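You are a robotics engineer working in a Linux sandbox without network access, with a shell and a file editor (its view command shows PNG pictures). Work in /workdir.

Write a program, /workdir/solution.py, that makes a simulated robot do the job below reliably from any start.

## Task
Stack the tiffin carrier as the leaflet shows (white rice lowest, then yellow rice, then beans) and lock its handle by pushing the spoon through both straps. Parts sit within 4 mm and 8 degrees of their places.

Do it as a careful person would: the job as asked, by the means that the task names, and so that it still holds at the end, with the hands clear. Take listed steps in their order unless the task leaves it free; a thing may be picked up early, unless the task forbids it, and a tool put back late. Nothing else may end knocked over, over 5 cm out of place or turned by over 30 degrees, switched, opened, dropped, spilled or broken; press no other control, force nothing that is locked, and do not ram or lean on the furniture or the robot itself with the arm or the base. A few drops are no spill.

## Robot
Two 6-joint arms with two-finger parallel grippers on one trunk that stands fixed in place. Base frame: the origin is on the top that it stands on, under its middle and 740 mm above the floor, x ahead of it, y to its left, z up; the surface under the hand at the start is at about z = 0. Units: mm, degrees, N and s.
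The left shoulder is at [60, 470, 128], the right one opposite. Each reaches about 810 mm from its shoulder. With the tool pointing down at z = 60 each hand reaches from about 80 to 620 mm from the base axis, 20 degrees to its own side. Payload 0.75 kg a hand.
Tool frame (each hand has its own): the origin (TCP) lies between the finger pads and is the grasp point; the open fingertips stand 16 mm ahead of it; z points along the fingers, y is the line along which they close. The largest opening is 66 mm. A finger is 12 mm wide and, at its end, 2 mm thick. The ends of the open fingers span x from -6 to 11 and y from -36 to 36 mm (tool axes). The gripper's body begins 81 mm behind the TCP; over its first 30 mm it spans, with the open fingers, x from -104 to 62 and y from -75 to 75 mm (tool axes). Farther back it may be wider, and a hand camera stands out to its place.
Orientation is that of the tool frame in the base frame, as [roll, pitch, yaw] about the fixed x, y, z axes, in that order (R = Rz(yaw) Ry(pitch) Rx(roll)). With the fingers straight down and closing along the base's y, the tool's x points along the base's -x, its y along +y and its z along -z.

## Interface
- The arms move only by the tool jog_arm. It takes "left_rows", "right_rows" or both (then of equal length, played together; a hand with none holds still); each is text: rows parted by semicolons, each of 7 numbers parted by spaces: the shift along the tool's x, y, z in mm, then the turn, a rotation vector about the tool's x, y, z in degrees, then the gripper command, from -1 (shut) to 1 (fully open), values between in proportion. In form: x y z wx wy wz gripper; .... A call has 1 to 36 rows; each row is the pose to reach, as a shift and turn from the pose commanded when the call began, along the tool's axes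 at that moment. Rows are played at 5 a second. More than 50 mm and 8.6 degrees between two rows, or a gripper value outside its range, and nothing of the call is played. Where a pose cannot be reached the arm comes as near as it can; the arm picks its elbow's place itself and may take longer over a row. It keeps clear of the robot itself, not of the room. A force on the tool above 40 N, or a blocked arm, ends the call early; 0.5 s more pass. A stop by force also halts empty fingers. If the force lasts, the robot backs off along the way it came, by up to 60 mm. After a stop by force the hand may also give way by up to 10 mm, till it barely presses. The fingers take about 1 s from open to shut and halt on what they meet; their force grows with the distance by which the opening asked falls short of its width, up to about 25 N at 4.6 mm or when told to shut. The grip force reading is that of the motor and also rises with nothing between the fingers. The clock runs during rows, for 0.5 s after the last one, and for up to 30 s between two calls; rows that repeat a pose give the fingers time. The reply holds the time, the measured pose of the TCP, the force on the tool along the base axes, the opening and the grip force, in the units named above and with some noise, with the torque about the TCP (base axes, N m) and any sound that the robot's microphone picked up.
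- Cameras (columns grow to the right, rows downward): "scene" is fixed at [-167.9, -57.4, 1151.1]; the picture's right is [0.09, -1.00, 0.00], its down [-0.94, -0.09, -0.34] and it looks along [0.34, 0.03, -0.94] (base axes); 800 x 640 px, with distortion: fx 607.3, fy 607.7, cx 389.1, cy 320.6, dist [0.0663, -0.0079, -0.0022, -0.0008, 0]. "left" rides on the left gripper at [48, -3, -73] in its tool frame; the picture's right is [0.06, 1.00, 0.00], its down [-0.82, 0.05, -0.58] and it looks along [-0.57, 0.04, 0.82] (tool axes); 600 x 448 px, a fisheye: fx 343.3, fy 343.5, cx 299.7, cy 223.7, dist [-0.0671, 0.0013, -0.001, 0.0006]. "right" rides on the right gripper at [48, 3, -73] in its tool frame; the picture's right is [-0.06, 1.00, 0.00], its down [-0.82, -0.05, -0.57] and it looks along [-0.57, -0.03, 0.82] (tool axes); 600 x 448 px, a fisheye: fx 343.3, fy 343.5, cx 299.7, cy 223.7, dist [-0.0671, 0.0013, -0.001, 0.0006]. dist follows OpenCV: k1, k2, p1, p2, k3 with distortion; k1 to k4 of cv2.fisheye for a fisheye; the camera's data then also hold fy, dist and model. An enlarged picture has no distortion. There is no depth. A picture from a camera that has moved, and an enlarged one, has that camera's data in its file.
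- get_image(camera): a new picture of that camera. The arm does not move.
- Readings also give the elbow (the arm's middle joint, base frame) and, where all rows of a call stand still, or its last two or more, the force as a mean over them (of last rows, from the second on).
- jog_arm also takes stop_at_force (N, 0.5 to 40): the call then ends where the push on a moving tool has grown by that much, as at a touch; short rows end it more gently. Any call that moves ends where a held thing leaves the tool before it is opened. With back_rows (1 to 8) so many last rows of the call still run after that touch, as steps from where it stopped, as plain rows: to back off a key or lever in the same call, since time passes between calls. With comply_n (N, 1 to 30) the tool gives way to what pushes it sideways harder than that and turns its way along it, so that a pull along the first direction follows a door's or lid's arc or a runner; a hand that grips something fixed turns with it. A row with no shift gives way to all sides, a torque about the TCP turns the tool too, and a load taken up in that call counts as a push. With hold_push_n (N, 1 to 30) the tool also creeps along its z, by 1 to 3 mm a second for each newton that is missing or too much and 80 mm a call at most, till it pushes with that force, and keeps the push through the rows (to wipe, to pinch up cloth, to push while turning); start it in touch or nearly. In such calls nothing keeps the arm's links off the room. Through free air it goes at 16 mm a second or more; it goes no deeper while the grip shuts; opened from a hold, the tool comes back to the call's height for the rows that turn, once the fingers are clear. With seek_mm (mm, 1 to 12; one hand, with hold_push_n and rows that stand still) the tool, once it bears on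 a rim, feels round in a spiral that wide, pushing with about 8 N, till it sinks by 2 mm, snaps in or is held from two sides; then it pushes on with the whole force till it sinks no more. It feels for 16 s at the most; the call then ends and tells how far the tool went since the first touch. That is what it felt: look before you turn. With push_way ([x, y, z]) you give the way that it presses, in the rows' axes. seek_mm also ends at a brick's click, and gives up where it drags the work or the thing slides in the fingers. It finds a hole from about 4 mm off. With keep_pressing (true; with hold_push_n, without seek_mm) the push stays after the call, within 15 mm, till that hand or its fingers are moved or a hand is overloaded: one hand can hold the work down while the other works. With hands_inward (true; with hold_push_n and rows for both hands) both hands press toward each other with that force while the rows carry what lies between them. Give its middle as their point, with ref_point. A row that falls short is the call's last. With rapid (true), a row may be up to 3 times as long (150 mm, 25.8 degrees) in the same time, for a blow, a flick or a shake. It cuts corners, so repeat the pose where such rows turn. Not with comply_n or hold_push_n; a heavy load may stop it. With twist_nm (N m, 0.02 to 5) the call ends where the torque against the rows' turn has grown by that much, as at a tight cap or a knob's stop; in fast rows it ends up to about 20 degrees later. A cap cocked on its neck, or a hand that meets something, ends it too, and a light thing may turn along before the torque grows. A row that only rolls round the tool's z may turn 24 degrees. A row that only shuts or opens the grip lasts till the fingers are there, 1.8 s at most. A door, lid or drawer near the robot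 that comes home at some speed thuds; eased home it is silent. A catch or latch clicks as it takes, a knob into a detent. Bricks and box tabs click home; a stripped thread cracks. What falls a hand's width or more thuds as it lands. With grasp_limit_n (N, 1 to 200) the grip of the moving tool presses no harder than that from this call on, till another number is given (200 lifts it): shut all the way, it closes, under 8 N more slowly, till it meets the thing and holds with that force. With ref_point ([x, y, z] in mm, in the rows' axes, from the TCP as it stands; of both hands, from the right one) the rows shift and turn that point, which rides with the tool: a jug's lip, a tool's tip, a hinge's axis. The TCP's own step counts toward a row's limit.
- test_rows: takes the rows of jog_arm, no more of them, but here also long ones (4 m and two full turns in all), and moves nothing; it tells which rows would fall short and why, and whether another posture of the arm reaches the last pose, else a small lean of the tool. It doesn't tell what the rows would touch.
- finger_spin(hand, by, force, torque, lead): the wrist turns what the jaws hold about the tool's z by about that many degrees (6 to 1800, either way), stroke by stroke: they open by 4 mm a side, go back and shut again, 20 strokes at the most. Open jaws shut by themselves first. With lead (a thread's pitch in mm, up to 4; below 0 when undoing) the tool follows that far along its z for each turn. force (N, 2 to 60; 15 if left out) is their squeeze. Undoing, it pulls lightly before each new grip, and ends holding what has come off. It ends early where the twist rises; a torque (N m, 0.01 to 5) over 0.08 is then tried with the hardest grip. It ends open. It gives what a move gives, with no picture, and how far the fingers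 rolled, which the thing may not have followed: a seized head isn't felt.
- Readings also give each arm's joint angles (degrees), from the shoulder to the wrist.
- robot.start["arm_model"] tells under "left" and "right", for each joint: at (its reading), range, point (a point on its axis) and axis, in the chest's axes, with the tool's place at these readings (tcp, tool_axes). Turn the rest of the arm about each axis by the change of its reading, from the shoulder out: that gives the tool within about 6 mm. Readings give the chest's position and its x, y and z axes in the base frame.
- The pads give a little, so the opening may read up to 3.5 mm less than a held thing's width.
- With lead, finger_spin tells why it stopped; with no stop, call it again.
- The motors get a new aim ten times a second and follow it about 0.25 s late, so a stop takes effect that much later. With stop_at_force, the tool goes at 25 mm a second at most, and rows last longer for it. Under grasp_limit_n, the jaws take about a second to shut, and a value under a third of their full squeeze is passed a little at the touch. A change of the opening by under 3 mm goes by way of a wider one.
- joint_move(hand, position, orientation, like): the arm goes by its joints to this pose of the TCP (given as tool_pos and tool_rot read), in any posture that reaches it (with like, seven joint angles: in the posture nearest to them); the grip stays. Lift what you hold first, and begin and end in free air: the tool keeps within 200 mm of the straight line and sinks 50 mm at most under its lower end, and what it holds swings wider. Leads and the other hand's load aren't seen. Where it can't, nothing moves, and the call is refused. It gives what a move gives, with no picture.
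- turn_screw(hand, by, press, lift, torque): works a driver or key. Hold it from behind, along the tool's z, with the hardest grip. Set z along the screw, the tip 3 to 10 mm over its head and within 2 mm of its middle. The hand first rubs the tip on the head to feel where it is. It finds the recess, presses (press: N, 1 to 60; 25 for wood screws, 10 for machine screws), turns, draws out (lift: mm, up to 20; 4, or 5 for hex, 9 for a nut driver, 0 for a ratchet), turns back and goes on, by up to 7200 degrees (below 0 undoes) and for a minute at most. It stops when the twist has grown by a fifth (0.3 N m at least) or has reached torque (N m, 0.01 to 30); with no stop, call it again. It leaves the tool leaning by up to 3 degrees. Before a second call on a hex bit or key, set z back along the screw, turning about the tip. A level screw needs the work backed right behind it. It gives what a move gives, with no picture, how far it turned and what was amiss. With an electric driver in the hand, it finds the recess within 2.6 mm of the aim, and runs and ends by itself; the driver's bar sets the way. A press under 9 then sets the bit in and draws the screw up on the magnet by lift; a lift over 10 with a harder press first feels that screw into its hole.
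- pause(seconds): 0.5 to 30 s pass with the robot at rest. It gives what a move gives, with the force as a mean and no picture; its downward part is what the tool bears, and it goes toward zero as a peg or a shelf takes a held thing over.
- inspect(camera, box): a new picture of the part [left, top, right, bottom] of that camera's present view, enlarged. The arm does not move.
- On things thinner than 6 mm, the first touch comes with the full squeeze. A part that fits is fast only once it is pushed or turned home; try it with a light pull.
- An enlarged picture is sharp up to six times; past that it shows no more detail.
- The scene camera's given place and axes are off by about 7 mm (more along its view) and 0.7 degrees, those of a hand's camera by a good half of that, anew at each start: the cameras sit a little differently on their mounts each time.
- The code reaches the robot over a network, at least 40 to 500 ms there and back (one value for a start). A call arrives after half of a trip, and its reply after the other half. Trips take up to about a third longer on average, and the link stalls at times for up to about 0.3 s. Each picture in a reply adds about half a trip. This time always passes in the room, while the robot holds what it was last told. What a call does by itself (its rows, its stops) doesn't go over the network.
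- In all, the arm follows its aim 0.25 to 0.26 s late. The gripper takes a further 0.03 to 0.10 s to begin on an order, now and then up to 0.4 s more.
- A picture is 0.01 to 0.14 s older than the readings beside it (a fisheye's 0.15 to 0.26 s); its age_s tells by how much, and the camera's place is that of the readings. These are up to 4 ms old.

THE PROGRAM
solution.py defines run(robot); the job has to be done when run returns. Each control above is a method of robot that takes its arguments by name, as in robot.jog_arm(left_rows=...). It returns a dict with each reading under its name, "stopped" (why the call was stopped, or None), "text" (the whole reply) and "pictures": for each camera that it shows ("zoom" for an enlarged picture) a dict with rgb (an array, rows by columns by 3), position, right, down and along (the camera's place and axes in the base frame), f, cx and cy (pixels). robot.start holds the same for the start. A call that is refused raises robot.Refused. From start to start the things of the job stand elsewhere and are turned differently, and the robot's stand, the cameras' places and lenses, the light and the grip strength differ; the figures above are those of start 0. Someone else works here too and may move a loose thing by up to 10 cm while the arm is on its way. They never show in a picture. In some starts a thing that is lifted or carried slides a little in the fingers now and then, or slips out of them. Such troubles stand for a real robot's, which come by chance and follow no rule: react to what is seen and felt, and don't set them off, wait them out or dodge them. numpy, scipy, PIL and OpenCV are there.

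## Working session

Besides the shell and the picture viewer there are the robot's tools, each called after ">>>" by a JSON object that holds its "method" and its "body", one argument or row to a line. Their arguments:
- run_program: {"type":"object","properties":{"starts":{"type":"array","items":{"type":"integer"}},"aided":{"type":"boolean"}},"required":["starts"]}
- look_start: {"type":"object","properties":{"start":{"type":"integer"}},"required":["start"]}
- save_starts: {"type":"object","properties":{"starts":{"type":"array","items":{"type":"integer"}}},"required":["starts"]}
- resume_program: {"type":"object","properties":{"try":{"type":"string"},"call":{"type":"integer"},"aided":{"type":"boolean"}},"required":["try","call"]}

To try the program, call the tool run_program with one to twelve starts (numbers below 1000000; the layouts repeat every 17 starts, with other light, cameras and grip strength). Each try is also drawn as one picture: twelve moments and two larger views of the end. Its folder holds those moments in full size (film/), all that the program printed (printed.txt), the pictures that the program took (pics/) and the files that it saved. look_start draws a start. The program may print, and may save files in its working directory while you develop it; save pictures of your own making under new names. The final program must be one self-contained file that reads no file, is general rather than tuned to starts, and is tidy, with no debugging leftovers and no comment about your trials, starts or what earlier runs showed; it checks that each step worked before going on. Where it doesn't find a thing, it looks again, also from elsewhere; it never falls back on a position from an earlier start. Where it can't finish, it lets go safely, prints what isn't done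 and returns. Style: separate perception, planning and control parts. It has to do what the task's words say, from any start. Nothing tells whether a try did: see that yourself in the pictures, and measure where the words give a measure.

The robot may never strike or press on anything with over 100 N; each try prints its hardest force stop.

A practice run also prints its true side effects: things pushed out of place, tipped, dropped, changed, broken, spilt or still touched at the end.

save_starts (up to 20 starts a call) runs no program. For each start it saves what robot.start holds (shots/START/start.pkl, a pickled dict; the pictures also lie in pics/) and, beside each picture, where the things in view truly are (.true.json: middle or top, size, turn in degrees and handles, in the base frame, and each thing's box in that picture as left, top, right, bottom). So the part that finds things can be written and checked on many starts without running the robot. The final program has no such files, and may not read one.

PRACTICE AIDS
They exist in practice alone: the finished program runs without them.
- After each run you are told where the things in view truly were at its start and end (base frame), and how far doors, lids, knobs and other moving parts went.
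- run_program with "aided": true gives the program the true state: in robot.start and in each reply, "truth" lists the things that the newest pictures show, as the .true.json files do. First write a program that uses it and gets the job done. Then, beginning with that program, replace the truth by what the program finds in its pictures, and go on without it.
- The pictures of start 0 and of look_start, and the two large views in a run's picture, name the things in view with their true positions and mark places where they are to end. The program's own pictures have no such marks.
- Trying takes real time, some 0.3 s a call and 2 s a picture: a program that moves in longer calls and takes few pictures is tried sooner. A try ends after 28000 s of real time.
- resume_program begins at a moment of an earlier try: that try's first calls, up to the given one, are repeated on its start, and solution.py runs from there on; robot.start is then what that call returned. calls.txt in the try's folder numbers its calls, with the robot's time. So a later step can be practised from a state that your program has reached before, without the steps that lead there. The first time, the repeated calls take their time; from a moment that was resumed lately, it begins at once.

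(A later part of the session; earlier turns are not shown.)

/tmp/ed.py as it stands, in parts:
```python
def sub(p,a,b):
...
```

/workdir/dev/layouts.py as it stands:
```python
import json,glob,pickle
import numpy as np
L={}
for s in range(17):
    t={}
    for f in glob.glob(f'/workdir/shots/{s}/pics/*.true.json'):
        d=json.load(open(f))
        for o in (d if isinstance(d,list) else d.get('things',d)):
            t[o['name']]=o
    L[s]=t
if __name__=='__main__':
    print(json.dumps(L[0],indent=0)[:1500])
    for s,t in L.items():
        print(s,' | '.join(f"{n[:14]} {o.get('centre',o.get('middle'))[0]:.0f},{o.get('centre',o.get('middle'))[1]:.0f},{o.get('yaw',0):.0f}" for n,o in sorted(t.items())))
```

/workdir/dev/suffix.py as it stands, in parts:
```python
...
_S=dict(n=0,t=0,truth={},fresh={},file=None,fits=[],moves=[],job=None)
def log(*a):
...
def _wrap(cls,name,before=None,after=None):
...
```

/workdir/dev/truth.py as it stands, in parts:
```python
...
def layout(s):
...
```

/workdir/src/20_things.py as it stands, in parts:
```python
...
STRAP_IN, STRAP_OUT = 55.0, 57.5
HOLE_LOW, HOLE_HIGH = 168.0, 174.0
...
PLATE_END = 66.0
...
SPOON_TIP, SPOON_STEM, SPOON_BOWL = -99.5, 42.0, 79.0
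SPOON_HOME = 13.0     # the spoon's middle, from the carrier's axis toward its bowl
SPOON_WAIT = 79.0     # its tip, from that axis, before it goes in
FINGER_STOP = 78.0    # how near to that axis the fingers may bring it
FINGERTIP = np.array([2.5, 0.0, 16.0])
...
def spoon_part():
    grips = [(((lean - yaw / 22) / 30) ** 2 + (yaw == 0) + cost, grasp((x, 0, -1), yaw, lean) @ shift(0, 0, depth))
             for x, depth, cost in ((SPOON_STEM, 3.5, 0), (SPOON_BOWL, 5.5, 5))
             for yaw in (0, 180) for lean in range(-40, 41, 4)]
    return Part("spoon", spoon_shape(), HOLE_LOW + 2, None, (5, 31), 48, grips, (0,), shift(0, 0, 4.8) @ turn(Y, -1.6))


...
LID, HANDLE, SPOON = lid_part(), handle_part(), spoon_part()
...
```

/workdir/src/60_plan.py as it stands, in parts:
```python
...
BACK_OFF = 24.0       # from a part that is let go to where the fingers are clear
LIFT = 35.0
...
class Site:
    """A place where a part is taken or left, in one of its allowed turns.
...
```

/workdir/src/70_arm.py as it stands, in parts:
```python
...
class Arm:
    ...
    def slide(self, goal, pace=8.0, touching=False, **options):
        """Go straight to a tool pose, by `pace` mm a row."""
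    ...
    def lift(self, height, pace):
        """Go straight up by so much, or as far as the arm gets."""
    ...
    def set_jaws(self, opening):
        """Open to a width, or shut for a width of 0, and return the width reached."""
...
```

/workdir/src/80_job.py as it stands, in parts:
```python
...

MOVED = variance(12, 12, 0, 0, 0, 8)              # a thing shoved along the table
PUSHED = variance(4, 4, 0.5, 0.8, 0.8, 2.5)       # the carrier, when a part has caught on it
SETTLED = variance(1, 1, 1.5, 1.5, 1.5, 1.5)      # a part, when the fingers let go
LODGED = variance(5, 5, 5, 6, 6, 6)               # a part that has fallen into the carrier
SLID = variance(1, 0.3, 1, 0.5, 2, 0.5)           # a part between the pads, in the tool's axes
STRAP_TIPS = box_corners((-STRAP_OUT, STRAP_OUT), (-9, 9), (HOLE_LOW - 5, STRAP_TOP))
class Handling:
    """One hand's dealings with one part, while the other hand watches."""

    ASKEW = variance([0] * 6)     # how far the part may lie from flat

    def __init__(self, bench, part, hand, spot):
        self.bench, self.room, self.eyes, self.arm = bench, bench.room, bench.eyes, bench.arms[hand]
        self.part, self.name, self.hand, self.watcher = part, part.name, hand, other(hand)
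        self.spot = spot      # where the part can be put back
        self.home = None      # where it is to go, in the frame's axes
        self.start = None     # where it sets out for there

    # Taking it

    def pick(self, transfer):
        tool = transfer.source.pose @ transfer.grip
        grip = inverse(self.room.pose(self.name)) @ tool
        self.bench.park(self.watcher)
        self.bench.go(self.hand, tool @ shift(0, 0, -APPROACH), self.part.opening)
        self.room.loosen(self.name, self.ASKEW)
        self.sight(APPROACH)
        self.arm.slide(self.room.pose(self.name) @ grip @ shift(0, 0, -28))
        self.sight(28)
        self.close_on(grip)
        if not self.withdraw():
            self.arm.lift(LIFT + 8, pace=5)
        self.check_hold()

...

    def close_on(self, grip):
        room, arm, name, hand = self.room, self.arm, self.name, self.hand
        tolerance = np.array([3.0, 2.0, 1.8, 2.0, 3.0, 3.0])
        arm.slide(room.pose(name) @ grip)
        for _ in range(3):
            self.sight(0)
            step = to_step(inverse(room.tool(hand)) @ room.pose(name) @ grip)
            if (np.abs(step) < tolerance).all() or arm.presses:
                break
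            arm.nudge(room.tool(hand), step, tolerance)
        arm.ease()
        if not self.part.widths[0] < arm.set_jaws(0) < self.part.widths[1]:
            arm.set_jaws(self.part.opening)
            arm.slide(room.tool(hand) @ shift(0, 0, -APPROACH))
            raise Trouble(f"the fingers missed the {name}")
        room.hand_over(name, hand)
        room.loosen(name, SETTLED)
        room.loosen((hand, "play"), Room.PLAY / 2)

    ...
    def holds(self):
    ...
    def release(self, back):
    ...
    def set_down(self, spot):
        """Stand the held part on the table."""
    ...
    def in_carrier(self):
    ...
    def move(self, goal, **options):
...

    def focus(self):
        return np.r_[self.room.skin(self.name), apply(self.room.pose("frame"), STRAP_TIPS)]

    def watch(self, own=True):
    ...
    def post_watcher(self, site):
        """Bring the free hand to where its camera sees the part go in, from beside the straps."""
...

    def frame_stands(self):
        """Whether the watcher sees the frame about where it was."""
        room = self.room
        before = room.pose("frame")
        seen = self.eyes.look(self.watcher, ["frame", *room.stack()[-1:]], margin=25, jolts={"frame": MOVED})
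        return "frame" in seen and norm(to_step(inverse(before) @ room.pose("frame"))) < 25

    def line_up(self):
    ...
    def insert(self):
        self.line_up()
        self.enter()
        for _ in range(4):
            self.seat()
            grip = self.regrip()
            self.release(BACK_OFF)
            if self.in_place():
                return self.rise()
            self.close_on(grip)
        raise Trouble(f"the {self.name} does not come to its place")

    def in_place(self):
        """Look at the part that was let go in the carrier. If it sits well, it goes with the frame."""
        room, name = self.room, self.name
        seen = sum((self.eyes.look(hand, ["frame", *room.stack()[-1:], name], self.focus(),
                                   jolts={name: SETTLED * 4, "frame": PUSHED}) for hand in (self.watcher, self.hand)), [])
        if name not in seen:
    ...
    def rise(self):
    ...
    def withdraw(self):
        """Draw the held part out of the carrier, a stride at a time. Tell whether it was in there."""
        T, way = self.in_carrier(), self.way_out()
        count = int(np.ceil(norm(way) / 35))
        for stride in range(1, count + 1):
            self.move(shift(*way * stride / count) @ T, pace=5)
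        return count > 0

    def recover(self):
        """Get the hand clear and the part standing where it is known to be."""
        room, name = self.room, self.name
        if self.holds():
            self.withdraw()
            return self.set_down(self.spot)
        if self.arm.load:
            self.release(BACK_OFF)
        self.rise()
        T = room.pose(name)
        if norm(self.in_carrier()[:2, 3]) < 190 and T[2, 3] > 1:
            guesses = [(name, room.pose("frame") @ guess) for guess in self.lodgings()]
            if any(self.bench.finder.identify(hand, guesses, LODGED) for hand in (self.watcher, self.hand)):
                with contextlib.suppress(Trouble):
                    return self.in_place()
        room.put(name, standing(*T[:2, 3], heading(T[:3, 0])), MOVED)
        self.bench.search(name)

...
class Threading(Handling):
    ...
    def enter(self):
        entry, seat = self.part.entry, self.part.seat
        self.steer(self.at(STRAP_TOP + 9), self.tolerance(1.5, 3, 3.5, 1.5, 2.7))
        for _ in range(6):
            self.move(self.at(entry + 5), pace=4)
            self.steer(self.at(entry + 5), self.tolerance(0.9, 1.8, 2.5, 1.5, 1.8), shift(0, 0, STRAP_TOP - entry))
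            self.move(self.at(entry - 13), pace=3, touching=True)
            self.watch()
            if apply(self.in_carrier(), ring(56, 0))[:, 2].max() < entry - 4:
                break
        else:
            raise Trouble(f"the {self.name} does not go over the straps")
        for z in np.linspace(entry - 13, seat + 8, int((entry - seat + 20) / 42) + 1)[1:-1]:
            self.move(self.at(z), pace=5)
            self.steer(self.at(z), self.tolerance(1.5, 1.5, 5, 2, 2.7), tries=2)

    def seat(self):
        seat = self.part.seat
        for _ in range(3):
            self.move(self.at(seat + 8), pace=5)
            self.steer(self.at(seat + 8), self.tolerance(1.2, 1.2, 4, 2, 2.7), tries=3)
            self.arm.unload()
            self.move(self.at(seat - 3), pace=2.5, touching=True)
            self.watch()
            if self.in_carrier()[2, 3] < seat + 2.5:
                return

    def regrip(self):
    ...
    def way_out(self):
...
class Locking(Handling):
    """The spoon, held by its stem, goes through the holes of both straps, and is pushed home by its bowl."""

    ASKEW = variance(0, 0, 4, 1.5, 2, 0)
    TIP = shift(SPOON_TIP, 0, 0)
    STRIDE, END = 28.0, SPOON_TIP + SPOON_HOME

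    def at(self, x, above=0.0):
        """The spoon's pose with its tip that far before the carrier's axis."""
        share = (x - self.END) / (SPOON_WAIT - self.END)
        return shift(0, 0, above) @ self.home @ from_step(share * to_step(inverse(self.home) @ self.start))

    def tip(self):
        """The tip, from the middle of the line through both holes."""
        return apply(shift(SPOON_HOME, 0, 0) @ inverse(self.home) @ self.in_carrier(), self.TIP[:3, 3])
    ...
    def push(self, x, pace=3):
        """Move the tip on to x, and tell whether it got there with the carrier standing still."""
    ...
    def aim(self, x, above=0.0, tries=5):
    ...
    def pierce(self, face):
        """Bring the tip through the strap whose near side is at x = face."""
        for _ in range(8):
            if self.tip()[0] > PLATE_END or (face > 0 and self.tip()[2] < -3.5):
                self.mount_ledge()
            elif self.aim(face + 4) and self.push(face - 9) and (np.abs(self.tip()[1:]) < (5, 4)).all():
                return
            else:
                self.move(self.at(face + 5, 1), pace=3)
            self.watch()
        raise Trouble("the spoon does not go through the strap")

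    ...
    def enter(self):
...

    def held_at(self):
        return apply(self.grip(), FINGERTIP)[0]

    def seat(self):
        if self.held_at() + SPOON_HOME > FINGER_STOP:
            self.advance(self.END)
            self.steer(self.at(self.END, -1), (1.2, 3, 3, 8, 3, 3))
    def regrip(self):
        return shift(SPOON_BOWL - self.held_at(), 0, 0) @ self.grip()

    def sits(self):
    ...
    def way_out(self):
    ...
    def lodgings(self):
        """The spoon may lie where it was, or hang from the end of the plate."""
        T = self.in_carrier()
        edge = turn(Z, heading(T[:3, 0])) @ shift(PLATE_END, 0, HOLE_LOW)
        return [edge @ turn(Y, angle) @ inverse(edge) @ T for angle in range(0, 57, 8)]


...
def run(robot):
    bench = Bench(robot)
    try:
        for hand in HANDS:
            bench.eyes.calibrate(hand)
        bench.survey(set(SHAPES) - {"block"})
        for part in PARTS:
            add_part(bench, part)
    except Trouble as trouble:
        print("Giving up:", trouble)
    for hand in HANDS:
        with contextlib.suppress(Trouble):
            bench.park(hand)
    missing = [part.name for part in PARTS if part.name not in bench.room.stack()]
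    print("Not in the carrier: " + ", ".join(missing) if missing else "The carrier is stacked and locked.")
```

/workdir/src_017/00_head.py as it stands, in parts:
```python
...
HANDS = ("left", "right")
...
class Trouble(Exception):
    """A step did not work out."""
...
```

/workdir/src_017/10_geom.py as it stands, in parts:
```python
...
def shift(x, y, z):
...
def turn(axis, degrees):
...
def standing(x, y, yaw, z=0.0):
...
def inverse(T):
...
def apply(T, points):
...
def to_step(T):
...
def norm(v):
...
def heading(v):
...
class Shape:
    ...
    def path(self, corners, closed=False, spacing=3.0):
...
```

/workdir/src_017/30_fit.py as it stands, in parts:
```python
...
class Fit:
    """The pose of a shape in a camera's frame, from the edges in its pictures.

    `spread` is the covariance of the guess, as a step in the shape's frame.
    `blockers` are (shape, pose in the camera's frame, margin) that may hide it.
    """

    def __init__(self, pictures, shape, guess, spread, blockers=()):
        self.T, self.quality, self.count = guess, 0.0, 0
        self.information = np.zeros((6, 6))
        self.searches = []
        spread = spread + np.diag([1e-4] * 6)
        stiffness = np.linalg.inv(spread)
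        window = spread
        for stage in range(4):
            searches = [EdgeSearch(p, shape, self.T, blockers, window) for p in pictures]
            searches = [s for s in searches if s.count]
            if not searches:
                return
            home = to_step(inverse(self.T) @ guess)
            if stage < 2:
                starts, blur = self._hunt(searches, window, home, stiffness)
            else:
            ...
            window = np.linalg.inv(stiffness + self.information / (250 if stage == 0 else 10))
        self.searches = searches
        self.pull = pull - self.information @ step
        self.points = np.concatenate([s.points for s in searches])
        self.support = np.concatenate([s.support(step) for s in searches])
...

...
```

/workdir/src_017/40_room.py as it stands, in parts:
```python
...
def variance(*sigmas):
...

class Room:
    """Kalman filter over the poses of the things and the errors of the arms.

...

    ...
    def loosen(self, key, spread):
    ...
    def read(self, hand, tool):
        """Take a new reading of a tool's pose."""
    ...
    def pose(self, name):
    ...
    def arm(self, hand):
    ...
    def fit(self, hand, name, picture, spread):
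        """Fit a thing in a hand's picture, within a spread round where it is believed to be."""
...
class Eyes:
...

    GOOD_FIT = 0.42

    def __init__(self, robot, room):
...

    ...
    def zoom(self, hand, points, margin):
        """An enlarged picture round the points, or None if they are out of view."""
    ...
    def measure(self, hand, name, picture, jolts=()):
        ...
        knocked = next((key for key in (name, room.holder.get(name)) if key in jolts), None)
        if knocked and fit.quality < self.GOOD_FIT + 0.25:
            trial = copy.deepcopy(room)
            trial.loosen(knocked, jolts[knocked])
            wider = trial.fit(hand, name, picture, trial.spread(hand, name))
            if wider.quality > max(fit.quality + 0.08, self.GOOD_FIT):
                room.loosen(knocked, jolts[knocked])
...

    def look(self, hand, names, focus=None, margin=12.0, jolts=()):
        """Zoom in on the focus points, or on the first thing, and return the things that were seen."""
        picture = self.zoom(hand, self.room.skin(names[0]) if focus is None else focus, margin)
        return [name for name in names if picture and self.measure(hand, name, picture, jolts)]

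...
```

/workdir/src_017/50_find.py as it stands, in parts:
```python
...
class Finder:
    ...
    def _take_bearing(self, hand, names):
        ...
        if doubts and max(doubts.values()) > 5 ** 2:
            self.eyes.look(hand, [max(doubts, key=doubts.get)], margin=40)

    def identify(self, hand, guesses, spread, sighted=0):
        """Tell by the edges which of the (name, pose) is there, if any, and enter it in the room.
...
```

```bash
cd /workdir && rm -rf src_018 && cp -r src src_018 && cat > /tmp/e1.py <<'EOF'
import sys; sys.path.insert(0,'/tmp')
from ed import sub
# surprise gating
sub('30_fit.py','''        self.T, self.quality, self.count = guess, 0.0, 0
''','''        self.T, self.quality, self.count, self.surprise = guess, 0.0, 0, 0.0
''')
sub('30_fit.py','''        self.searches = []
        spread = spread''','''        spread = spread''')
sub('30_fit.py','''        self.searches = searches
        self.pull = pull - self.information @ step
''','''        moved = to_step(inverse(guess) @ self.T)
        self.surprise = np.sqrt(moved @ stiffness @ moved)
        self.pull = pull - self.information @ step
''')
sub('30_fit.py','''    `blockers` are (shape, pose in the camera's frame, margin) that may hide it.
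''','''    `blockers` are (shape, pose in the camera's frame, margin) that may hide it.
    `surprise` tells by how many standard deviations the fit departs from the guess.
''')
sub('40_room.py','''    GOOD_FIT = 0.42
''','''    GOOD_FIT, UNLIKELY = 0.42, 4.2
''')
sub('40_room.py','''        if knocked and fit.quality < self.GOOD_FIT + 0.25:
''','''        unlikely = fit.surprise > self.UNLIKELY
        if knocked and (unlikely or fit.quality < self.GOOD_FIT + 0.25):
''')
sub('40_room.py','''            if wider.quality > max(fit.quality + 0.08, self.GOOD_FIT):''','''            if wider.quality > max(fit.quality + (-0.05 if unlikely else 0.08), self.GOOD_FIT):''')
sub('40_room.py','''        """Zoom in on the focus points, or on the first thing, and return the things that were seen."""
        picture = self.zoom(hand, self.room.skin(names[0]) if focus is None else focus, margin)
''','''        """Zoom in on the focus points, or else on the first thing, and return the things that were seen."""
        picture = focus is not None and self.zoom(hand, focus, margin) or self.zoom(hand, self.room.skin(names[0]), margin)
''')
sub('40_room.py','''class Room:
''','''MOVED = variance(12, 12, 0, 0, 0, 8)      # a thing shoved along the table


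class Room:
''')
sub('80_job.py','''MOVED = variance(12, 12, 0, 0, 0, 8)              # a thing shoved along the table
''','')
sub('50_find.py','''            self.eyes.look(hand, [max(doubts, key=doubts.get)], margin=40)
''','''            name = max(doubts, key=doubts.get)
            self.eyes.look(hand, [name], margin=40, jolts={name: MOVED})
''')
# handling
sub('80_job.py','''LODGED = variance(5, 5, 5, 6, 6, 6)               # a part that has fallen into the carrier
''','')
sub('80_job.py','''    ASKEW = variance([0] * 6)     # how far the part may lie from flat
''','''    ASKEW = variance([0] * 6)                 # how far the part may lie from flat
    LODGED = variance(5, 5, 5, 6, 6, 6)       # how unsure its pose is when it has fallen into the carrier
''')
sub('80_job.py','''guesses, LODGED) for''','''guesses, self.LODGED) for''')
sub('80_job.py','''        self.start = None     # where it sets out for there
''','''        self.start = None     # where it sets out for there
        self.planned = None   # the grip that it was to be taken with
''')
sub('80_job.py','''        grip = inverse(self.room.pose(self.name)) @ tool
''','''        grip = self.planned = inverse(self.room.pose(self.name)) @ tool
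''')
sub('80_job.py','''    def close_on(self, grip):
''','''    def widths(self, grip):
        return self.part.widths

    def close_on(self, grip):
''')
sub('80_job.py','''        if not self.part.widths[0] < arm.set_jaws(0) < self.part.widths[1]:
''','''        least, most = self.widths(grip)
        if not least < arm.set_jaws(0) < most:
''')
sub('80_job.py','''    def frame_stands(self):
        """Whether the watcher sees the frame about where it was."""''','''    def frame_stands(self, within=25):
        """Whether the watcher sees the frame about where it was."""''')
sub('80_job.py','''room.pose("frame"))) < 25
''','''room.pose("frame"))) < within
''')
sub('80_job.py','''        self.enter()
        for _ in range(4):
            self.seat()
            grip = self.regrip()
            self.release(BACK_OFF)
            if self.in_place():
                return self.rise()
            self.close_on(grip)
''','''        self.enter()
        self.seat()
        self.settle()

    def settle(self):
        """Let go of the part, and take it anew till it is seen to stay in its place."""
        for _ in range(4):
            grip = self.regrip()
            if self.arm.load:
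                self.release(BACK_OFF)
            if self.in_place():
                return self.rise()
            self.close_on(grip)
            self.seat()
''')
sub('80_job.py','''        """Draw the held part out of the carrier, a stride at a time. Tell whether it was in there."""
        T, way = self.in_carrier(), self.way_out()
        count = int(np.ceil(norm(way) / 35))
        for stride in range(1, count + 1):
            self.move(shift(*way * stride / count) @ T, pace=5)
        return count > 0
''','''        """Draw the held part out of the carrier by strides, but let go of it if the carrier comes along."""
        room, way = self.room, self.way_out()
        strides = [shift(*way * share) for share in np.linspace(0, 1, int(norm(way) / 30) + 2)]
        self.post_watcher(Site([room.pose("frame") @ stride @ self.in_carrier() for stride in strides[::-1]], BACK_OFF))
        self.frame_stands()
        T = self.in_carrier()
        for stride in strides[1:]:
            tool = room.tool(self.hand)
            self.move(stride @ T, pace=5)
            if stride is not strides[-1] and not self.frame_stands(8):
                self.arm.slide(tool, pace=5)
                self.release(BACK_OFF)
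                raise Trouble(f"the {self.name} catches in the carrier")
''')
sub('80_job.py','''        if not self.withdraw():
            self.arm.lift(LIFT + 8, pace=5)
''','''        if self.way_out().any():
            self.withdraw()
        else:
            self.arm.lift(LIFT + 8, pace=5)
''')
sub('80_job.py','''        if self.holds():
            self.withdraw()
            return self.set_down(self.spot)
''','''        if self.holds():
            if self.way_out().any():
                self.withdraw()
            return self.set_down(self.spot)
''')
sub('80_job.py','''        else:
            raise Trouble(f"the {self.name} does not go over the straps")
''','''        else:
            for hand in HANDS:
                self.room.loosen((hand, "offset"), Room.OFFSET)
            raise Trouble(f"the {self.name} does not go over the straps")
''')
# locking
sub('80_job.py','''    ASKEW = variance(0, 0, 4, 1.5, 2, 0)
    TIP = shift(SPOON_TIP, 0, 0)
''','''    ASKEW = variance(0, 0, 4, 1.5, 2, 0)
    LODGED = variance(8, 2.5, 2, 2, 4, 2)
    TIP = shift(SPOON_TIP, 0, 0)
''')
sub('80_job.py','''    def focus(self):
        skin = self.room.skin(self.name)
''','''    def on_line(self, across, above):
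        return (np.abs(self.tip()[1:]) < (across, above)).all()

    def widths(self, grip):
        return BOWL_WIDTHS if apply(grip, FINGERTIP)[0] > (SPOON_STEM + SPOON_BOWL) / 2 else self.part.widths

    def focus(self):
        skin = self.room.skin(self.name)
''')
sub('80_job.py','''            elif self.aim(face + 4) and self.push(face - 9) and (np.abs(self.tip()[1:]) < (5, 4)).all():
''','''            elif (self.aim(face + 4) or self.on_line(2.8, 2.3)) and self.push(face - 9) and self.on_line(5, 4):
''')
sub('80_job.py','''    def held_at(self):
        return apply(self.grip(), FINGERTIP)[0]

    def seat(self):
        if self.held_at() + SPOON_HOME > FINGER_STOP:
''','''    def seat(self):
        if apply(self.grip(), FINGERTIP)[0] + SPOON_HOME > FINGER_STOP:
''')
sub('80_job.py','''        return shift(SPOON_BOWL - self.held_at(), 0, 0) @ self.grip()
''','''        return shift(*((SPOON_BOWL, 0, -8) - apply(self.planned, FINGERTIP))) @ self.planned
''')
sub('80_job.py','''        """The spoon may lie where it was, or hang from the end of the plate."""
        T = self.in_carrier()
        edge = turn(Z, heading(T[:3, 0])) @ shift(PLATE_END, 0, HOLE_LOW)
        return [edge @ turn(Y, angle) @ inverse(edge) @ T for angle in range(0, 57, 8)]
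''','''        """The spoon may lie on the plate where it was, or hang from the plate's end."""
        T = self.in_carrier()
        level = standing(*T[:2, 3], heading(T[:3, 0]), SPOON.seat)
        edge = turn(Z, heading(T[:3, 0])) @ shift(PLATE_END, 0, HOLE_LOW)
        return [edge @ turn(Y, angle) @ inverse(edge) @ level for angle in range(0, 57, 8)]

    def recover(self):
        """A spoon that is through both straps stays there, and is taken anew by its bowl."""
        if self.home is not None and self.tip()[0] < -STRAP_OUT and self.on_line(8, 8):
            lying = self.home @ shift(self.tip()[0] - self.END, 0, -2)
            if self.arm.load:
                self.release(BACK_OFF)
            self.frame_stands()
            lying = self.room.pose("frame") @ lying
            self.arm.slide(lying @ self.regrip() @ shift(0, 0, -45), pace=5)
            if self.bench.finder.identify(self.hand, [(self.name, lying)], self.LODGED):
                return self.settle()
        return super().recover()
''')
sub('20_things.py','''None, (5, 31), 48''','''None, (5, 9.5), 48''')
sub('20_things.py','''SPOON_HOME = 13.0 ''','''BOWL_WIDTHS = (24, 31)
SPOON_HOME = 13.0 ''')
EOF
python3 /tmp/e1.py; grep -n "searches" dev/*.py | head
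```

```text
(no output)
```

```bash
cd /workdir && cat > /tmp/slips.py <<'EOF'
import sys,glob,re
for d in sorted(glob.glob('runs/01[5-9]_*')+glob.glob('runs/02*')):
    try: L=open(d+'/log.txt').read().split('\n')
    except OSError: continue
    last=''; tj=0; nj=0
    for i,l in enumerate(L):
        m=re.match(r'\[\s*(\d+)\s+(\d+)\]',l)
        if not m: continue
        if ' jaws ' in l and ' 0 ->' in l: tj=int(m[2]); nj=int(m[1])
        if 'TROUBLE' in l and ('left the tool' in l or 'not held as' in l or 'has left' in l):
            pos=[x for x in L[max(i-12,0):i] if 'tool_pos' in x]
            print(d[5:],m[1],'dt',int(m[2])-tj,'dn',int(m[1])-nj,'|',last,'|',l[22:70].replace('arm was stopped: stopped in',''),pos[-1] if pos else '')
        if '==' in l and 'TROUBLE' not in l and 'park' not in l: last=l[15:45]
EOF
python3 /tmp/slips.py
```

```text
015_start14 246 dt 4 dn 2 | close_on handle |  the left  row 10 (le right_tool_pos: [290.6, -470.7, 308.9]
015_start14 264 dt 4 dn 2 | close_on handle |  the left  row 10 (le right_tool_pos: [290.7, -470.4, 309.1]
016_start1 176 dt 4 dn 2 | close_on lid |  the right  row 10 (r right_tool_pos: [322.3, -213.0, 73.2]
016_start13 42 dt 7 dn 4 | set_down white rice |  the right  row 11 (r right_tool_pos: [214.8, -113.4, 168.5]
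016_start14 70 dt 46 dn 28 | steer white rice |  the left  row 6 (lef right_tool_pos: [285.4, -127.5, 268.8]
016_start14 91 dt 17 dn 7 | post_watcher yellow rice |  the left  row 17 (le right_tool_pos: [314.2, -59.1, 231.4]
016_start14 385 dt 145 dn 70 | set_down spoon |  the spoon is not held as it should be 
016_start7 89 dt 3 dn 1 | close_on yellow rice |  the yellow rice is not held as it should be 
016_start9 41 dt 16 dn 7 | post_watcher white rice |  the right  row 18 (r right_tool_pos: [243.9, -163.2, 330.8]
017_start16 327 dt 21 dn 11 | set_down spoon |  the right  row 1 (ri right_tool_pos: [284.2, -239.1, 174.5]
017_start20 71 dt 4 dn 2 | withdraw white rice |  the left  row 10 (le right_tool_pos: [288.9, -465.7, 309.8]
017_start20 273 dt 4 dn 2 | withdraw handle |  the left  row 8 (lef right_tool_pos: [290.3, -468.7, 314.9]
017_start28 215 dt 15 dn 8 | post_watcher lid |  the left  row 10 (le right_tool_pos: [377.7, 48.6, 244.6]
017_start30 69 dt 2 dn 2 | withdraw white rice |  the white rice is not held as it should be 
017_start48 543 dt 71 dn 67 | advance spoon -47.0 |  the left  row 1 (lef right_tool_pos: [291.1, -123.0, 258.1]
018_start16 350 dt 3 dn 2 | advance spoon -86.5 |  the right  row 4 (ri right_tool_pos: [370.4, -107.3, 183.0]
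018_start16 378 dt 14 dn 6 | withdraw spoon |  the spoon is not held as it should be 
018_start51 200 dt 2 dn 1 | withdraw lid |  the lid is not held as it should be 
018_start51 263 dt 4 dn 2 | withdraw handle |  the left  row 10 (le right_tool_pos: [295.5, -470.0, 309.0]
018_start51 280 dt 4 dn 2 | withdraw handle |  the left  row 10 (le right_tool_pos: [295.0, -470.2, 308.8]
```

```bash
cd /workdir && cat dev/truth.py | head -30; cd dev && python3 - <<'EOF'
from truth import *
print({s:tuple(int(round(v)) for v in layout(s)['frame'][:2,3]) for s in range(17)})
EOF
```

```text
from lib import *
from layouts import L
NAMES={'tiffin carrier frame':'frame','deep tiffin tier':'white rice','medium tiffin tier':'yellow rice','shallow tiffin tier':'beans','tiffin lid':'lid','carrier handle':'handle','locking spoon':'spoon','spoon block':'block','leaflet':'leaflet'}
def layout(s):
    P={}
    for n,o in L[s%17].items():
        c=o['centre']; P[NAMES[n]]=standing(c[0],c[1],o['yaw'],26 if n=='locking spoon' else 0)
    if 'block' not in P: P['block']=P['spoon']@shift(7,0,-26)
    return P
{0: (229, -57), 1: (419, 81), 2: (393, 138), 3: (406, -13), 4: (359, 40), 5: (252, 69), 6: (407, 138), 7: (377, 42), 8: (276, 141), 9: (425, -102), 10: (211, 66), 11: (335, 186), 12: (180, -15), 13: (499, 26), 14: (270, 76), 15: (97, 143), 16: (401, -5)}
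```

```bash
cd /workdir && cat > dev/faults.py <<'EOF'

# ======== development only: injected faults ========
_FRAMES={0: (229, -57), 1: (419, 81), 2: (393, 138), 3: (406, -13), 4: (359, 40), 5: (252, 69), 6: (407, 138), 7: (377, 42), 8: (276, 141), 9: (425, -102), 10: (211, 66), 11: (335, 186), 12: (180, -15), 13: (499, 26), 14: (270, 76), 15: (97, 143), 16: (401, -5)}
_FAULTS={0:[('fall','handle',100),('drop','spoon',25)],1:[('fall','lid',100),('drop','spoon',-5)],2:[('fall','white rice',100),('drop','spoon',-40)],
 3:[('drop','yellow rice',210),('drop','spoon',65)],4:[('drop','lid',210),('trouble','spoon',-60)],5:[('drop','handle',210),('trouble','spoon',-5)],
 6:[('trouble','white rice',70),('fall','spoon',100)],7:[('drop','beans',170),('drop','spoon',52)],8:[('fall','handle',100),('drop','spoon',-60)],
 9:[('drop','white rice',210),('fall','spoon',100)],10:[('fall','lid',100),('drop','spoon',25)],11:[('fall','beans',100),('drop','handle',210)]}
def _faults():
    if 'faults' not in _S:
        c=_S['truth']['frame']['centre']
        _S['faults']=list(_FAULTS.get(min(_FRAMES,key=lambda s:norm(np.subtract(_FRAMES[s],c[:2]))),[]))
    return _S['faults']
def _fault_watch(self,r,x,own=True):
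    for f in _faults():
        if f[0]!='fall' and f[1]==self.name and (self.tip()[0] if self.part is SPOON else self.in_carrier()[2,3])<f[2]:
            _faults().remove(f); log('== FAULT',f); print('FAULT',f)
            if f[0]=='drop': self.release(BACK_OFF)
            raise Trouble('injected')
_wrap(Handling,'watch',after=_fault_watch)
def _fault_follow(self,r,x,path,*a,**k):
    if not self.load: return
    for f in _faults():
        if f[0]=='fall' and f[1]==self.load and self.room.skin(f[1])[:,2].min()>f[2]:
            _faults().remove(f); log('== FAULT',f,self.room.pose(f[1])[:3,3]); print('FAULT',f,self.room.pose(f[1])[:3,3])
            self.set_jaws(48); self.set_jaws(0)
            raise Trouble('injected')
_wrap(Arm,'follow',after=_fault_follow)
EOF
cat > build.sh <<'EOF'
#!/bin/sh
cd /workdir; cat src/*.py > solution.py; [ "$1" = final ] || cat dev/suffix.py >> solution.py; [ "$1" != faults ] || cat dev/faults.py >> solution.py; python3 -c "exec(open('solution.py').read())"; wc -l solution.py
EOF
./build.sh faults
```

```text
2272 solution.py
```

>>> {"method": "run_program", "body": {
  "starts": [68,69,70,71,72,73,74,75,76,77,78,79],
  "aided": true
}}

```text
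start 68: the program did not end by itself; ended at 1346 s after 745 calls; force stops 0; side effects: tiffin handle was dropped, not set down; tiffin deep was dropped, not set down; picture: runs/019_start68/film.png
truly, at the start (base frame, mm): tiffin carrier frame middle [229.0, -57.0, 92.0], turned -44.0 degrees; deep tiffin tier middle [328.0, -232.0, 29.0], turned -95.0 degrees; medium tiffin tier middle [278.0, 173.0, 25.0], turned 11.0 degrees; shallow tiffin tier middle [408.0, -34.0, 21.0], turned 143.0 degrees; tiffin lid middle [309.0, -496.0, 12.0], turned 117.0 degrees; carrier handle middle [445.0, 255.0, 29.0], turned 108.0 degrees; locking spoon middle [193.0, -303.0, 23.0], turned -116.0 degrees; spoon block middle [190.0, -310.0, 12.0], turned -116.0 degrees; leaflet middle [595.0, -393.0, 133.0], turned -91.0 degrees
truly, at the end (base frame, mm): tiffin carrier frame middle [226.0, -58.0, 92.0], turned -42.0 degrees; deep tiffin tier middle [227.0, -58.0, 32.0], turned 137.0 degrees; medium tiffin tier middle [226.0, -58.0, 82.0], turned -43.0 degrees; shallow tiffin tier middle [226.0, -57.0, 124.0], turned 137.0 degrees; tiffin lid middle [227.0, -58.0, 153.0], turned -61.0 degrees; carrier handle middle [484.0, 355.0, 16.0], turned 152.0 degrees; locking spoon middle [193.0, -303.0, 23.0], turned -116.0 degrees; spoon block middle [190.0, -310.0, 12.0], turned -116.0 degrees; leaflet middle [595.0, -393.0, 133.0], turned -91.0 degrees
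Trouble with the white rice: the right arm was stopped: stopped in row 5 (right hand): the held thing left the tool; the commanded pose is now the measured one
FAULT ('fall', 'handle', 100) [322.8  56.5 251.3]
Trouble with the handle: injected
Trouble with the handle: not found: handle
Trouble with the handle: not found: handle
Trouble with the handle: not found: handle
Trouble with the handle: not found: handle
Trouble with the handle: not found: handle

start 69: the simulator could not run this start; take another

start 70: the program ran to its end; ended at 2583 s after 1243 calls; force stops 0; side effects: none; picture: runs/019_start70/film.png
truly, at the start (base frame, mm): tiffin carrier frame middle [393.0, 138.0, 92.0], turned 102.0 degrees; deep tiffin tier middle [159.0, -52.0, 29.0], turned 80.0 degrees; medium tiffin tier middle [266.0, 472.0, 25.0], turned -158.0 degrees; shallow tiffin tier middle [203.0, 165.0, 21.0], turned 22.0 degrees; tiffin lid middle [307.0, -100.0, 12.0], turned 0.0 degrees; carrier handle middle [242.0, 312.0, 29.0], turned 141.0 degrees; locking spoon middle [64.0, -258.0, 23.0], turned -93.0 degrees; leaflet middle [528.0, -236.0, 133.0], turned -95.0 degrees; spoon block middle [63.0, -265.0, 12.0], turned -93.0 degrees
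truly, at the end (base frame, mm): tiffin carrier frame middle [393.0, 138.0, 92.0], turned 102.0 degrees; deep tiffin tier middle [393.0, 138.0, 32.0], turned -78.0 degrees; medium tiffin tier middle [393.0, 137.0, 82.0], turned 102.0 degrees; shallow tiffin tier middle [393.0, 137.0, 124.0], turned 102.0 degrees; tiffin lid middle [393.0, 138.0, 153.0], turned 72.0 degrees; carrier handle middle [391.0, 142.0, 196.0], turned 102.0 degrees; locking spoon middle [371.0, 244.0, 109.0], turned 101.0 degrees; leaflet middle [528.0, -236.0, 133.0], turned -95.0 degrees; spoon block middle [63.0, -265.0, 12.0], turned -93.0 degrees
FAULT ('fall', 'white rice', 100) [207.8  21.9 103. ]
Trouble with the white rice: injected
Trouble with the handle: the handle is not where it was
FAULT ('drop', 'spoon', -40)
Trouble with the spoon: injected
Trouble with the spoon: not found: spoon
Trouble with the spoon: not found: spoon
Trouble with the spoon: not found: spoon
Trouble with the spoon: not found: spoon
Trouble with the spoon: not found: spoon
Trouble with the spoon: not found: spoon
Trouble with the spoon: not found: spoon
Trouble with the spoon: not found: spoon
Trouble with the spoon: not found: spoon
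Trouble with the spoon: not found: spoon
Giving up: the spoon could not be brought into the carrier
Not in the carrier: spoon
calls 1243 sim 2583s real 4578s

start 71: the program ran to its end; ended at 1270 s after 601 calls; force stops 0; side effects: none; picture: runs/019_start71/film.png
truly, at the start (base frame, mm): tiffin carrier frame middle [406.0, -13.0, 92.0], turned 15.0 degrees; deep tiffin tier middle [227.0, -84.0, 29.0], turned 153.0 degrees; medium tiffin tier middle [484.0, 261.0, 25.0], turned 31.0 degrees; shallow tiffin tier middle [240.0, 141.0, 21.0], turned 124.0 degrees; tiffin lid middle [401.0, -354.0, 12.0], turned -90.0 degrees; carrier handle middle [595.0, 72.0, 29.0], turned -25.0 degrees; locking spoon middle [256.0, -309.0, 23.0], turned -120.0 degrees; spoon block middle [252.0, -316.0, 12.0], turned -120.0 degrees; leaflet middle [605.0, -248.0, 133.0], turned -93.0 degrees
truly, at the end (base frame, mm): tiffin carrier frame middle [408.0, -10.0, 92.0], turned 14.0 degrees; deep tiffin tier middle [409.0, -11.0, 32.0], turned 14.0 degrees; medium tiffin tier middle [409.0, -10.0, 82.0], turned 14.0 degrees; shallow tiffin tier middle [408.0, -9.0, 124.0], turned -166.0 degrees; tiffin lid middle [408.0, -9.0, 153.0], turned -121.0 degrees; carrier handle middle [407.0, -11.0, 194.0], turned 14.0 degrees; locking spoon middle [268.0, 102.0, 1.0], turned -150.0 degrees; spoon block middle [252.0, -316.0, 12.0], turned -120.0 degrees; leaflet middle [605.0, -248.0, 133.0], turned -93.0 degrees
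FAULT ('drop', 'yellow rice', 210)
Trouble with the yellow rice: injected
FAULT ('drop', 'spoon', 65)
Trouble with the spoon: injected
Trouble with the spoon: the spoon and the frame are not both to be seen
Giving up: the spoon could not be brought into the carrier
Not in the carrier: spoon
calls 601 sim 1270s real 2551s

start 72: the program ran to its end; ended at 630 s after 338 calls; force stops 0; side effects: none; picture: runs/019_start72/film.png
truly, at the start (base frame, mm): tiffin carrier frame middle [359.0, 40.0, 92.0], turned 166.0 degrees; deep tiffin tier middle [200.0, -96.0, 29.0], turned -98.0 degrees; medium tiffin tier middle [467.0, 377.0, 25.0], turned 64.0 degrees; shallow tiffin tier middle [279.0, 286.0, 21.0], turned 131.0 degrees; tiffin lid middle [375.0, -184.0, 12.0], turned -178.0 degrees; carrier handle middle [484.0, 159.0, 29.0], turned 95.0 degrees; locking spoon middle [264.0, -348.0, 23.0], turned -77.0 degrees; spoon block middle [266.0, -355.0, 12.0], turned -77.0 degrees; leaflet middle [658.0, -227.0, 133.0], turned -91.0 degrees
truly, at the end (base frame, mm): tiffin carrier frame middle [346.0, -29.0, 92.0], turned 167.0 degrees; deep tiffin tier middle [346.0, -29.0, 32.0], turned -13.0 degrees; medium tiffin tier middle [346.0, -29.0, 82.0], turned -13.0 degrees; shallow tiffin tier middle [347.0, -30.0, 124.0], turned 167.0 degrees; tiffin lid middle [347.0, -29.0, 153.0], turned -131.0 degrees; carrier handle middle [344.0, -29.0, 194.0], turned 167.0 degrees; locking spoon middle [334.0, -24.0, 167.0], turned 167.0 degrees; spoon block middle [265.0, -354.0, 12.0], turned -77.0 degrees
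The carrier is stacked and locked.
calls 338 sim 630s real 1194s

start 73: the simulator could not run this start; take another

start 74: the program ran to its end; ended at 988 s after 498 calls; force stops 0; side effects: none; picture: runs/019_start74/film.png
truly, at the start (base frame, mm): tiffin carrier frame middle [407.0, 138.0, 92.0], turned 169.0 degrees; deep tiffin tier middle [207.0, -183.0, 29.0], turned -92.0 degrees; medium tiffin tier middle [275.0, 377.0, 25.0], turned -149.0 degrees; shallow tiffin tier middle [231.0, -21.0, 21.0], turned -53.0 degrees; tiffin lid middle [434.0, -372.0, 12.0], turned 156.0 degrees; carrier handle middle [269.0, 169.0, 29.0], turned 94.0 degrees; locking spoon middle [231.0, -397.0, 23.0], turned -114.0 degrees; spoon block middle [228.0, -403.0, 12.0], turned -114.0 degrees; leaflet middle [657.0, -263.0, 133.0], turned -90.0 degrees
truly, at the end (base frame, mm): tiffin carrier frame middle [407.0, 138.0, 92.0], turned 169.0 degrees; deep tiffin tier middle [406.0, 139.0, 32.0], turned 169.0 degrees; medium tiffin tier middle [406.0, 139.0, 82.0], turned 169.0 degrees; shallow tiffin tier middle [407.0, 139.0, 124.0], turned -11.0 degrees; tiffin lid middle [406.0, 138.0, 153.0], turned -109.0 degrees; carrier handle middle [406.0, 137.0, 194.0], turned 169.0 degrees; locking spoon middle [395.0, 140.0, 167.0], turned 169.0 degrees; spoon block middle [228.0, -404.0, 12.0], turned -114.0 degrees
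FAULT ('trouble', 'white rice', 70)
Trouble with the white rice: injected
FAULT ('fall', 'spoon', 100) [232.4 172.  170.4]
Trouble with the spoon: injected
Trouble with the spoon: the spoon and the frame are not both to be seen
The carrier is stacked and locked.
calls 498 sim 988s real 1830s

start 75: the simulator could not run this start; take another

start 76: the program ran to its end; ended at 805 s after 437 calls; force stops 0; side effects: none; picture: runs/019_start76/film.png
truly, at the start (base frame, mm): tiffin carrier frame middle [276.0, 141.0, 92.0], turned -77.0 degrees; deep tiffin tier middle [387.0, -53.0, 29.0], turned -152.0 degrees; medium tiffin tier middle [360.0, 470.0, 25.0], turned 172.0 degrees; shallow tiffin tier middle [469.0, 120.0, 21.0], turned 29.0 degrees; tiffin lid middle [312.0, -250.0, 12.0], turned -137.0 degrees; carrier handle middle [253.0, 303.0, 29.0], turned 15.0 degrees; locking spoon middle [142.0, -152.0, 23.0], turned -98.0 degrees; spoon block middle [141.0, -159.0, 12.0], turned -98.0 degrees; leaflet middle [612.0, -202.0, 133.0], turned -90.0 degrees
truly, at the end (base frame, mm): tiffin carrier frame middle [277.0, 141.0, 92.0], turned -77.0 degrees; deep tiffin tier middle [277.0, 141.0, 32.0], turned -77.0 degrees; medium tiffin tier middle [277.0, 142.0, 82.0], turned 103.0 degrees; shallow tiffin tier middle [277.0, 141.0, 124.0], turned 103.0 degrees; tiffin lid middle [276.0, 141.0, 153.0], turned 66.0 degrees; carrier handle middle [278.0, 139.0, 194.0], turned 103.0 degrees; locking spoon middle [280.0, 129.0, 167.0], turned -77.0 degrees
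Trouble with the white rice: the white rice is not where it was
Trouble with the yellow rice: the yellow rice is not held as it should be
FAULT ('fall', 'handle', 100) [247.8 304.2 231.5]
Trouble with the handle: injected
FAULT ('drop', 'spoon', -60)
Trouble with the spoon: injected
The carrier is stacked and locked.
calls 437 sim 805s real 1636s

start 77: the program did not end by itself; ended at 1473 s after 762 calls; force stops 0; side effects: none; picture: runs/019_start77/film.png
truly, at the start (base frame, mm): tiffin carrier frame middle [425.0, -102.0, 92.0], turned 159.0 degrees; deep tiffin tier middle [168.0, -12.0, 29.0], turned 167.0 degrees; medium tiffin tier middle [273.0, 491.0, 25.0], turned 175.0 degrees; shallow tiffin tier middle [328.0, 330.0, 21.0], turned -101.0 degrees; tiffin lid middle [415.0, -344.0, 12.0], turned 19.0 degrees; carrier handle middle [261.0, 111.0, 29.0], turned 19.0 degrees; locking spoon middle [295.0, -271.0, 23.0], turned -97.0 degrees; spoon block middle [294.0, -278.0, 12.0], turned -97.0 degrees; leaflet middle [651.0, -204.0, 133.0], turned -90.0 degrees
truly, at the end (base frame, mm): tiffin carrier frame middle [426.0, -102.0, 92.0], turned 160.0 degrees; deep tiffin tier middle [426.0, -102.0, 32.0], turned 160.0 degrees; medium tiffin tier middle [427.0, -103.0, 82.0], turned 160.0 degrees; shallow tiffin tier middle [426.0, -102.0, 124.0], turned -20.0 degrees; tiffin lid middle [426.0, -102.0, 153.0], turned 88.0 degrees; carrier handle middle [426.0, -101.0, 194.0], turned -20.0 degrees; locking spoon middle [301.0, -259.0, 9.0], turned -157.0 degrees; spoon block middle [294.0, -278.0, 12.0], turned -97.0 degrees; leaflet middle [651.0, -204.0, 133.0], turned -90.0 degrees
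FAULT ('drop', 'white rice', 210)
Trouble with the white rice: injected
Trouble with the white rice: the white rice is not where it was
FAULT ('fall', 'spoon', 100) [ 289.5 -262.5  169.5]
Trouble with the spoon: injected
Trouble with the spoon: not found: spoon
Trouble with the spoon: not found: spoon
Trouble with the spoon: not found: spoon
Trouble with the spoon: not found: spoon
Trouble with the spoon: not found: spoon

start 78: the program ran to its end; ended at 2446 s after 1283 calls; force stops 0; side effects: none; picture: runs/019_start78/film.png
truly, at the start (base frame, mm): tiffin carrier frame middle [211.0, 66.0, 92.0], turned 106.0 degrees; deep tiffin tier middle [194.0, -116.0, 29.0], turned -2.0 degrees; medium tiffin tier middle [252.0, 409.0, 25.0], turned -175.0 degrees; shallow tiffin tier middle [523.0, 15.0, 21.0], turned 146.0 degrees; tiffin lid middle [350.0, -115.0, 12.0], turned -8.0 degrees; carrier handle middle [340.0, 279.0, 29.0], turned -39.0 degrees; locking spoon middle [298.0, -323.0, 23.0], turned -89.0 degrees; spoon block middle [298.0, -330.0, 12.0], turned -89.0 degrees; leaflet middle [555.0, -321.0, 133.0], turned -86.0 degrees
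truly, at the end (base frame, mm): tiffin carrier frame middle [211.0, 65.0, 92.0], turned 106.0 degrees; deep tiffin tier middle [212.0, 64.0, 32.0], turned -73.0 degrees; medium tiffin tier middle [211.0, 64.0, 82.0], turned 107.0 degrees; shallow tiffin tier middle [212.0, 64.0, 124.0], turned 106.0 degrees; tiffin lid middle [211.0, 65.0, 153.0], turned 5.0 degrees; carrier handle middle [212.0, 60.0, 196.0], turned -74.0 degrees; locking spoon middle [238.0, -31.0, 119.0], turned -74.0 degrees; spoon block middle [298.0, -330.0, 12.0], turned -89.0 degrees; leaflet middle [555.0, -321.0, 133.0], turned -86.0 degrees
Trouble with the white rice: the left arm finds no free way
FAULT ('fall', 'lid', 100) [306.4 -53.7 258. ]
Trouble with the lid: injected
FAULT ('drop', 'spoon', 25)
Trouble with the spoon: injected
Trouble with the spoon: the spoon is not to be seen in the carrier
Trouble with the spoon: not found: spoon
Trouble with the spoon: not found: spoon
Trouble with the spoon: not found: spoon
Trouble with the spoon: not found: spoon
Trouble with the spoon: not found: spoon
Trouble with the spoon: not found: spoon
Trouble with the spoon: not found: spoon
Trouble with the spoon: not found: spoon
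Trouble with the spoon: not found: spoon
Trouble with the spoon: not found: spoon
Giving up: the spoon could not be brought into the carrier
Not in the carrier: spoon
calls 1283 sim 2446s real 4679s

start 79: the simulator could not run this start; take another
```

```bash
cd /workdir; ls runs | grep 019; for s in 68 77; do echo == $s; tail -3 runs/019_start$s/calls.txt | cut -c1-200; tail -5 runs/019_start$s/printed.txt | cut -c1-200; tail -3 runs/019_start$s/log.txt | cut -c1-160; done; ls runs/019_start69 runs/019_start73 2>&1 | head; free -m; df -h /workdir | tail -1; du -sh runs
```

```text
019_start68
019_start69
019_start70
019_start71
019_start72
019_start73
019_start74
019_start75
019_start76
019_start77
019_start78
019_start79
== 68
743 1340.6 s jog_arm
744 1340.8 s get_image
745 1346.3 s jog_arm
Trouble with the handle: not found: handle
Trouble with the handle: not found: handle
Trouble with the handle: not found: handle
Trouble with the handle: not found: handle
Trouble with the handle: not found: handle
[743  1341]  move l  7 want[-25.31   0.28   0.21   0.38  -0.26  -0.21] miss[-0.1   0.42 -0.06  0.27 -0.31 -0.25] xyz[ 0.5 -2.6 -1.9] sag[-0.15 -0.47 -0.18  0.13
[744  1341] == park  left
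[745  1346]  move l 21 want[ 87.1  -13.83  14.39  -0.24  -0.67   0.15] miss[-0.38 -0.87  0.11 -0.07  0.09  0.07] xyz[-3.3 -1.7  2.9] sag[-0.06 -0.86 -0.19 -0.11
== 77
760 1471.9 s jog_arm
761 1472.0 s get_image
762 1472.5 s inspect
Trouble with the spoon: not found: spoon
Trouble with the spoon: not found: spoon
Trouble with the spoon: not found: spoon
Trouble with the spoon: not found: spoon
Trouble with the spoon: not found: spoon
[759  1469] == park  left
[760  1472]  move r  7 want[25.16 -0.01  0.7  -0.11 -0.55 -0.39] miss[-0.25 -0.38  0.4  -0.21 -0.77 -0.08] xyz[ 1.7 -1.2  0. ] sag[ 0.08 -0.81 -0.17 -0.16 -0.59
[762  1472]    fit r frame       q0.58 n300 d[ 0.5 -0.2  0.4 -0.1  0.  -0. ] sd[8.2 6.9 6.2 0.8 0.7 1. ]
runs/019_start69:
log.txt
ov_003.jpg
ov_004.jpg
ov_008.jpg
ov_009.jpg
ov_010.jpg
ov_013.jpg
ov_016.jpg
ov_017.jpg
               total        used        free      shared  buff/cache   available
Mem:            3984         275        3763          13         138        3708
Swap:              0           0           0
/dev/vda        252G  8.4G   73G  11% /
6.2G	runs
```

```bash
cd /workdir && for s in 69 73 75 79; do echo == $s $(ls runs/019_start$s | wc -l) $(stat -c %y runs/019_start$s/log.txt | cut -c12-19); grep "FAULT\|TROUBLE" runs/019_start$s/log.txt | cut -c1-120 | head -8; tail -2 runs/019_start$s/log.txt | cut -c1-150; done; for s in 68 77 70 78; do echo $s $(stat -c %y runs/019_start$s/log.txt | cut -c12-19); done; dmesg 2>/dev/null | tail -5
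```

```text
== 69 258 20:53:26
[230   427] == FAULT ('fall', 'lid', 100) [271.5  67.3 260. ]
[232   431] == TROUBLE injected
[391   752] == FAULT ('drop', 'spoon', -5)
[393   758] == TROUBLE injected
[485   913] == TROUBLE not found: spoon
[575  1066] == TROUBLE not found: spoon
[665  1225] == TROUBLE not found: spoon
[755  1381] == TROUBLE not found: spoon
[811  1473] == park  left
[812  1476]  move r  7 want[25.46  0.26  0.46 -0.26 -0.57  0.31] miss[ 0.34  0.24  0.14 -0.29 -0.41  0.35] xyz[ 1.1  1.8 -2. ] sag[ 0.33 -0.41 -0.32 -
== 73 215 20:53:28
[ 90   213] == TROUBLE the white rice and the frame are not both to be seen
[ 94   224] == TROUBLE the left arm was stopped: stopped in row 7 (left hand): the held thing left the tool; the command
[263   588] == TROUBLE the handle is not where it was
[283   639] == TROUBLE the left arm was stopped: stopped in row 9 (left hand): the held thing left the tool; the command
[377   828] == TROUBLE not found: handle
[473  1013] == TROUBLE not found: handle
[569  1197] == TROUBLE not found: handle
[665  1393] == TROUBLE not found: handle
[793  1655] == park  left
[794  1658]  move r  7 want[24.97 -0.58  0.08 -0.36 -0.18  0.26] miss[-0.74 -0.78  0.09 -0.3   0.07 -0.62] xyz[ 3.1 -3.8  2.9] sag[ 0.24 -1.89  0.37 -
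== 75 215 20:53:26
[117   223] == TROUBLE the yellow rice and the frame are not both to be seen
[119   229] == TROUBLE the left arm was stopped: stopped in row 7 (left hand): the held thing left the tool; the command
[209   377] == FAULT ('drop', 'beans', 170)
[211   382] == TROUBLE injected
[359   651] == FAULT ('drop', 'spoon', 52)
[361   656] == TROUBLE injected
[445   819] == TROUBLE not found: spoon
[527   982] == TROUBLE not found: spoon
[817  1581] == park  right
[818  1584]  move l  7 want[24.89 -0.23 -0.46  0.06  0.3   0.11] miss[-0.03 -0.16 -0.17  0.29  0.24  0.24] xyz[-1.   0.5  1.5] sag[ 0.26 -0.34 -0.92  
== 79 234 21:03:42
[148   265] == FAULT ('fall', 'beans', 100) [298.3 350.4 139.6]
[150   269] == TROUBLE injected
[161   290] == TROUBLE the beans is not where it was
[176   321] == TROUBLE the beans is not held as it should be
[265   539] == TROUBLE the left arm was stopped: stopped in row 11 (left hand): the held thing left the tool; the comman
[341   693] == FAULT ('drop', 'handle', 210)
[343   698] == TROUBLE injected
[389   833] == TROUBLE the left arm was stopped: stopped in row 6 (left hand): the held thing left the tool; the command
[783  1538]  move r  7 want[-24.95  -1.63   1.22  -1.17  -0.16  -0.31] miss[ 0.84 -0.84  0.14 -0.24  0.09  0.31] xyz[-2.1 -2.9  2.2] sag[ 0.77 -1.38  
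[784  1538] == park  left
68 20:42:44
77 20:47:58
70 21:25:09
78 21:26:58
```

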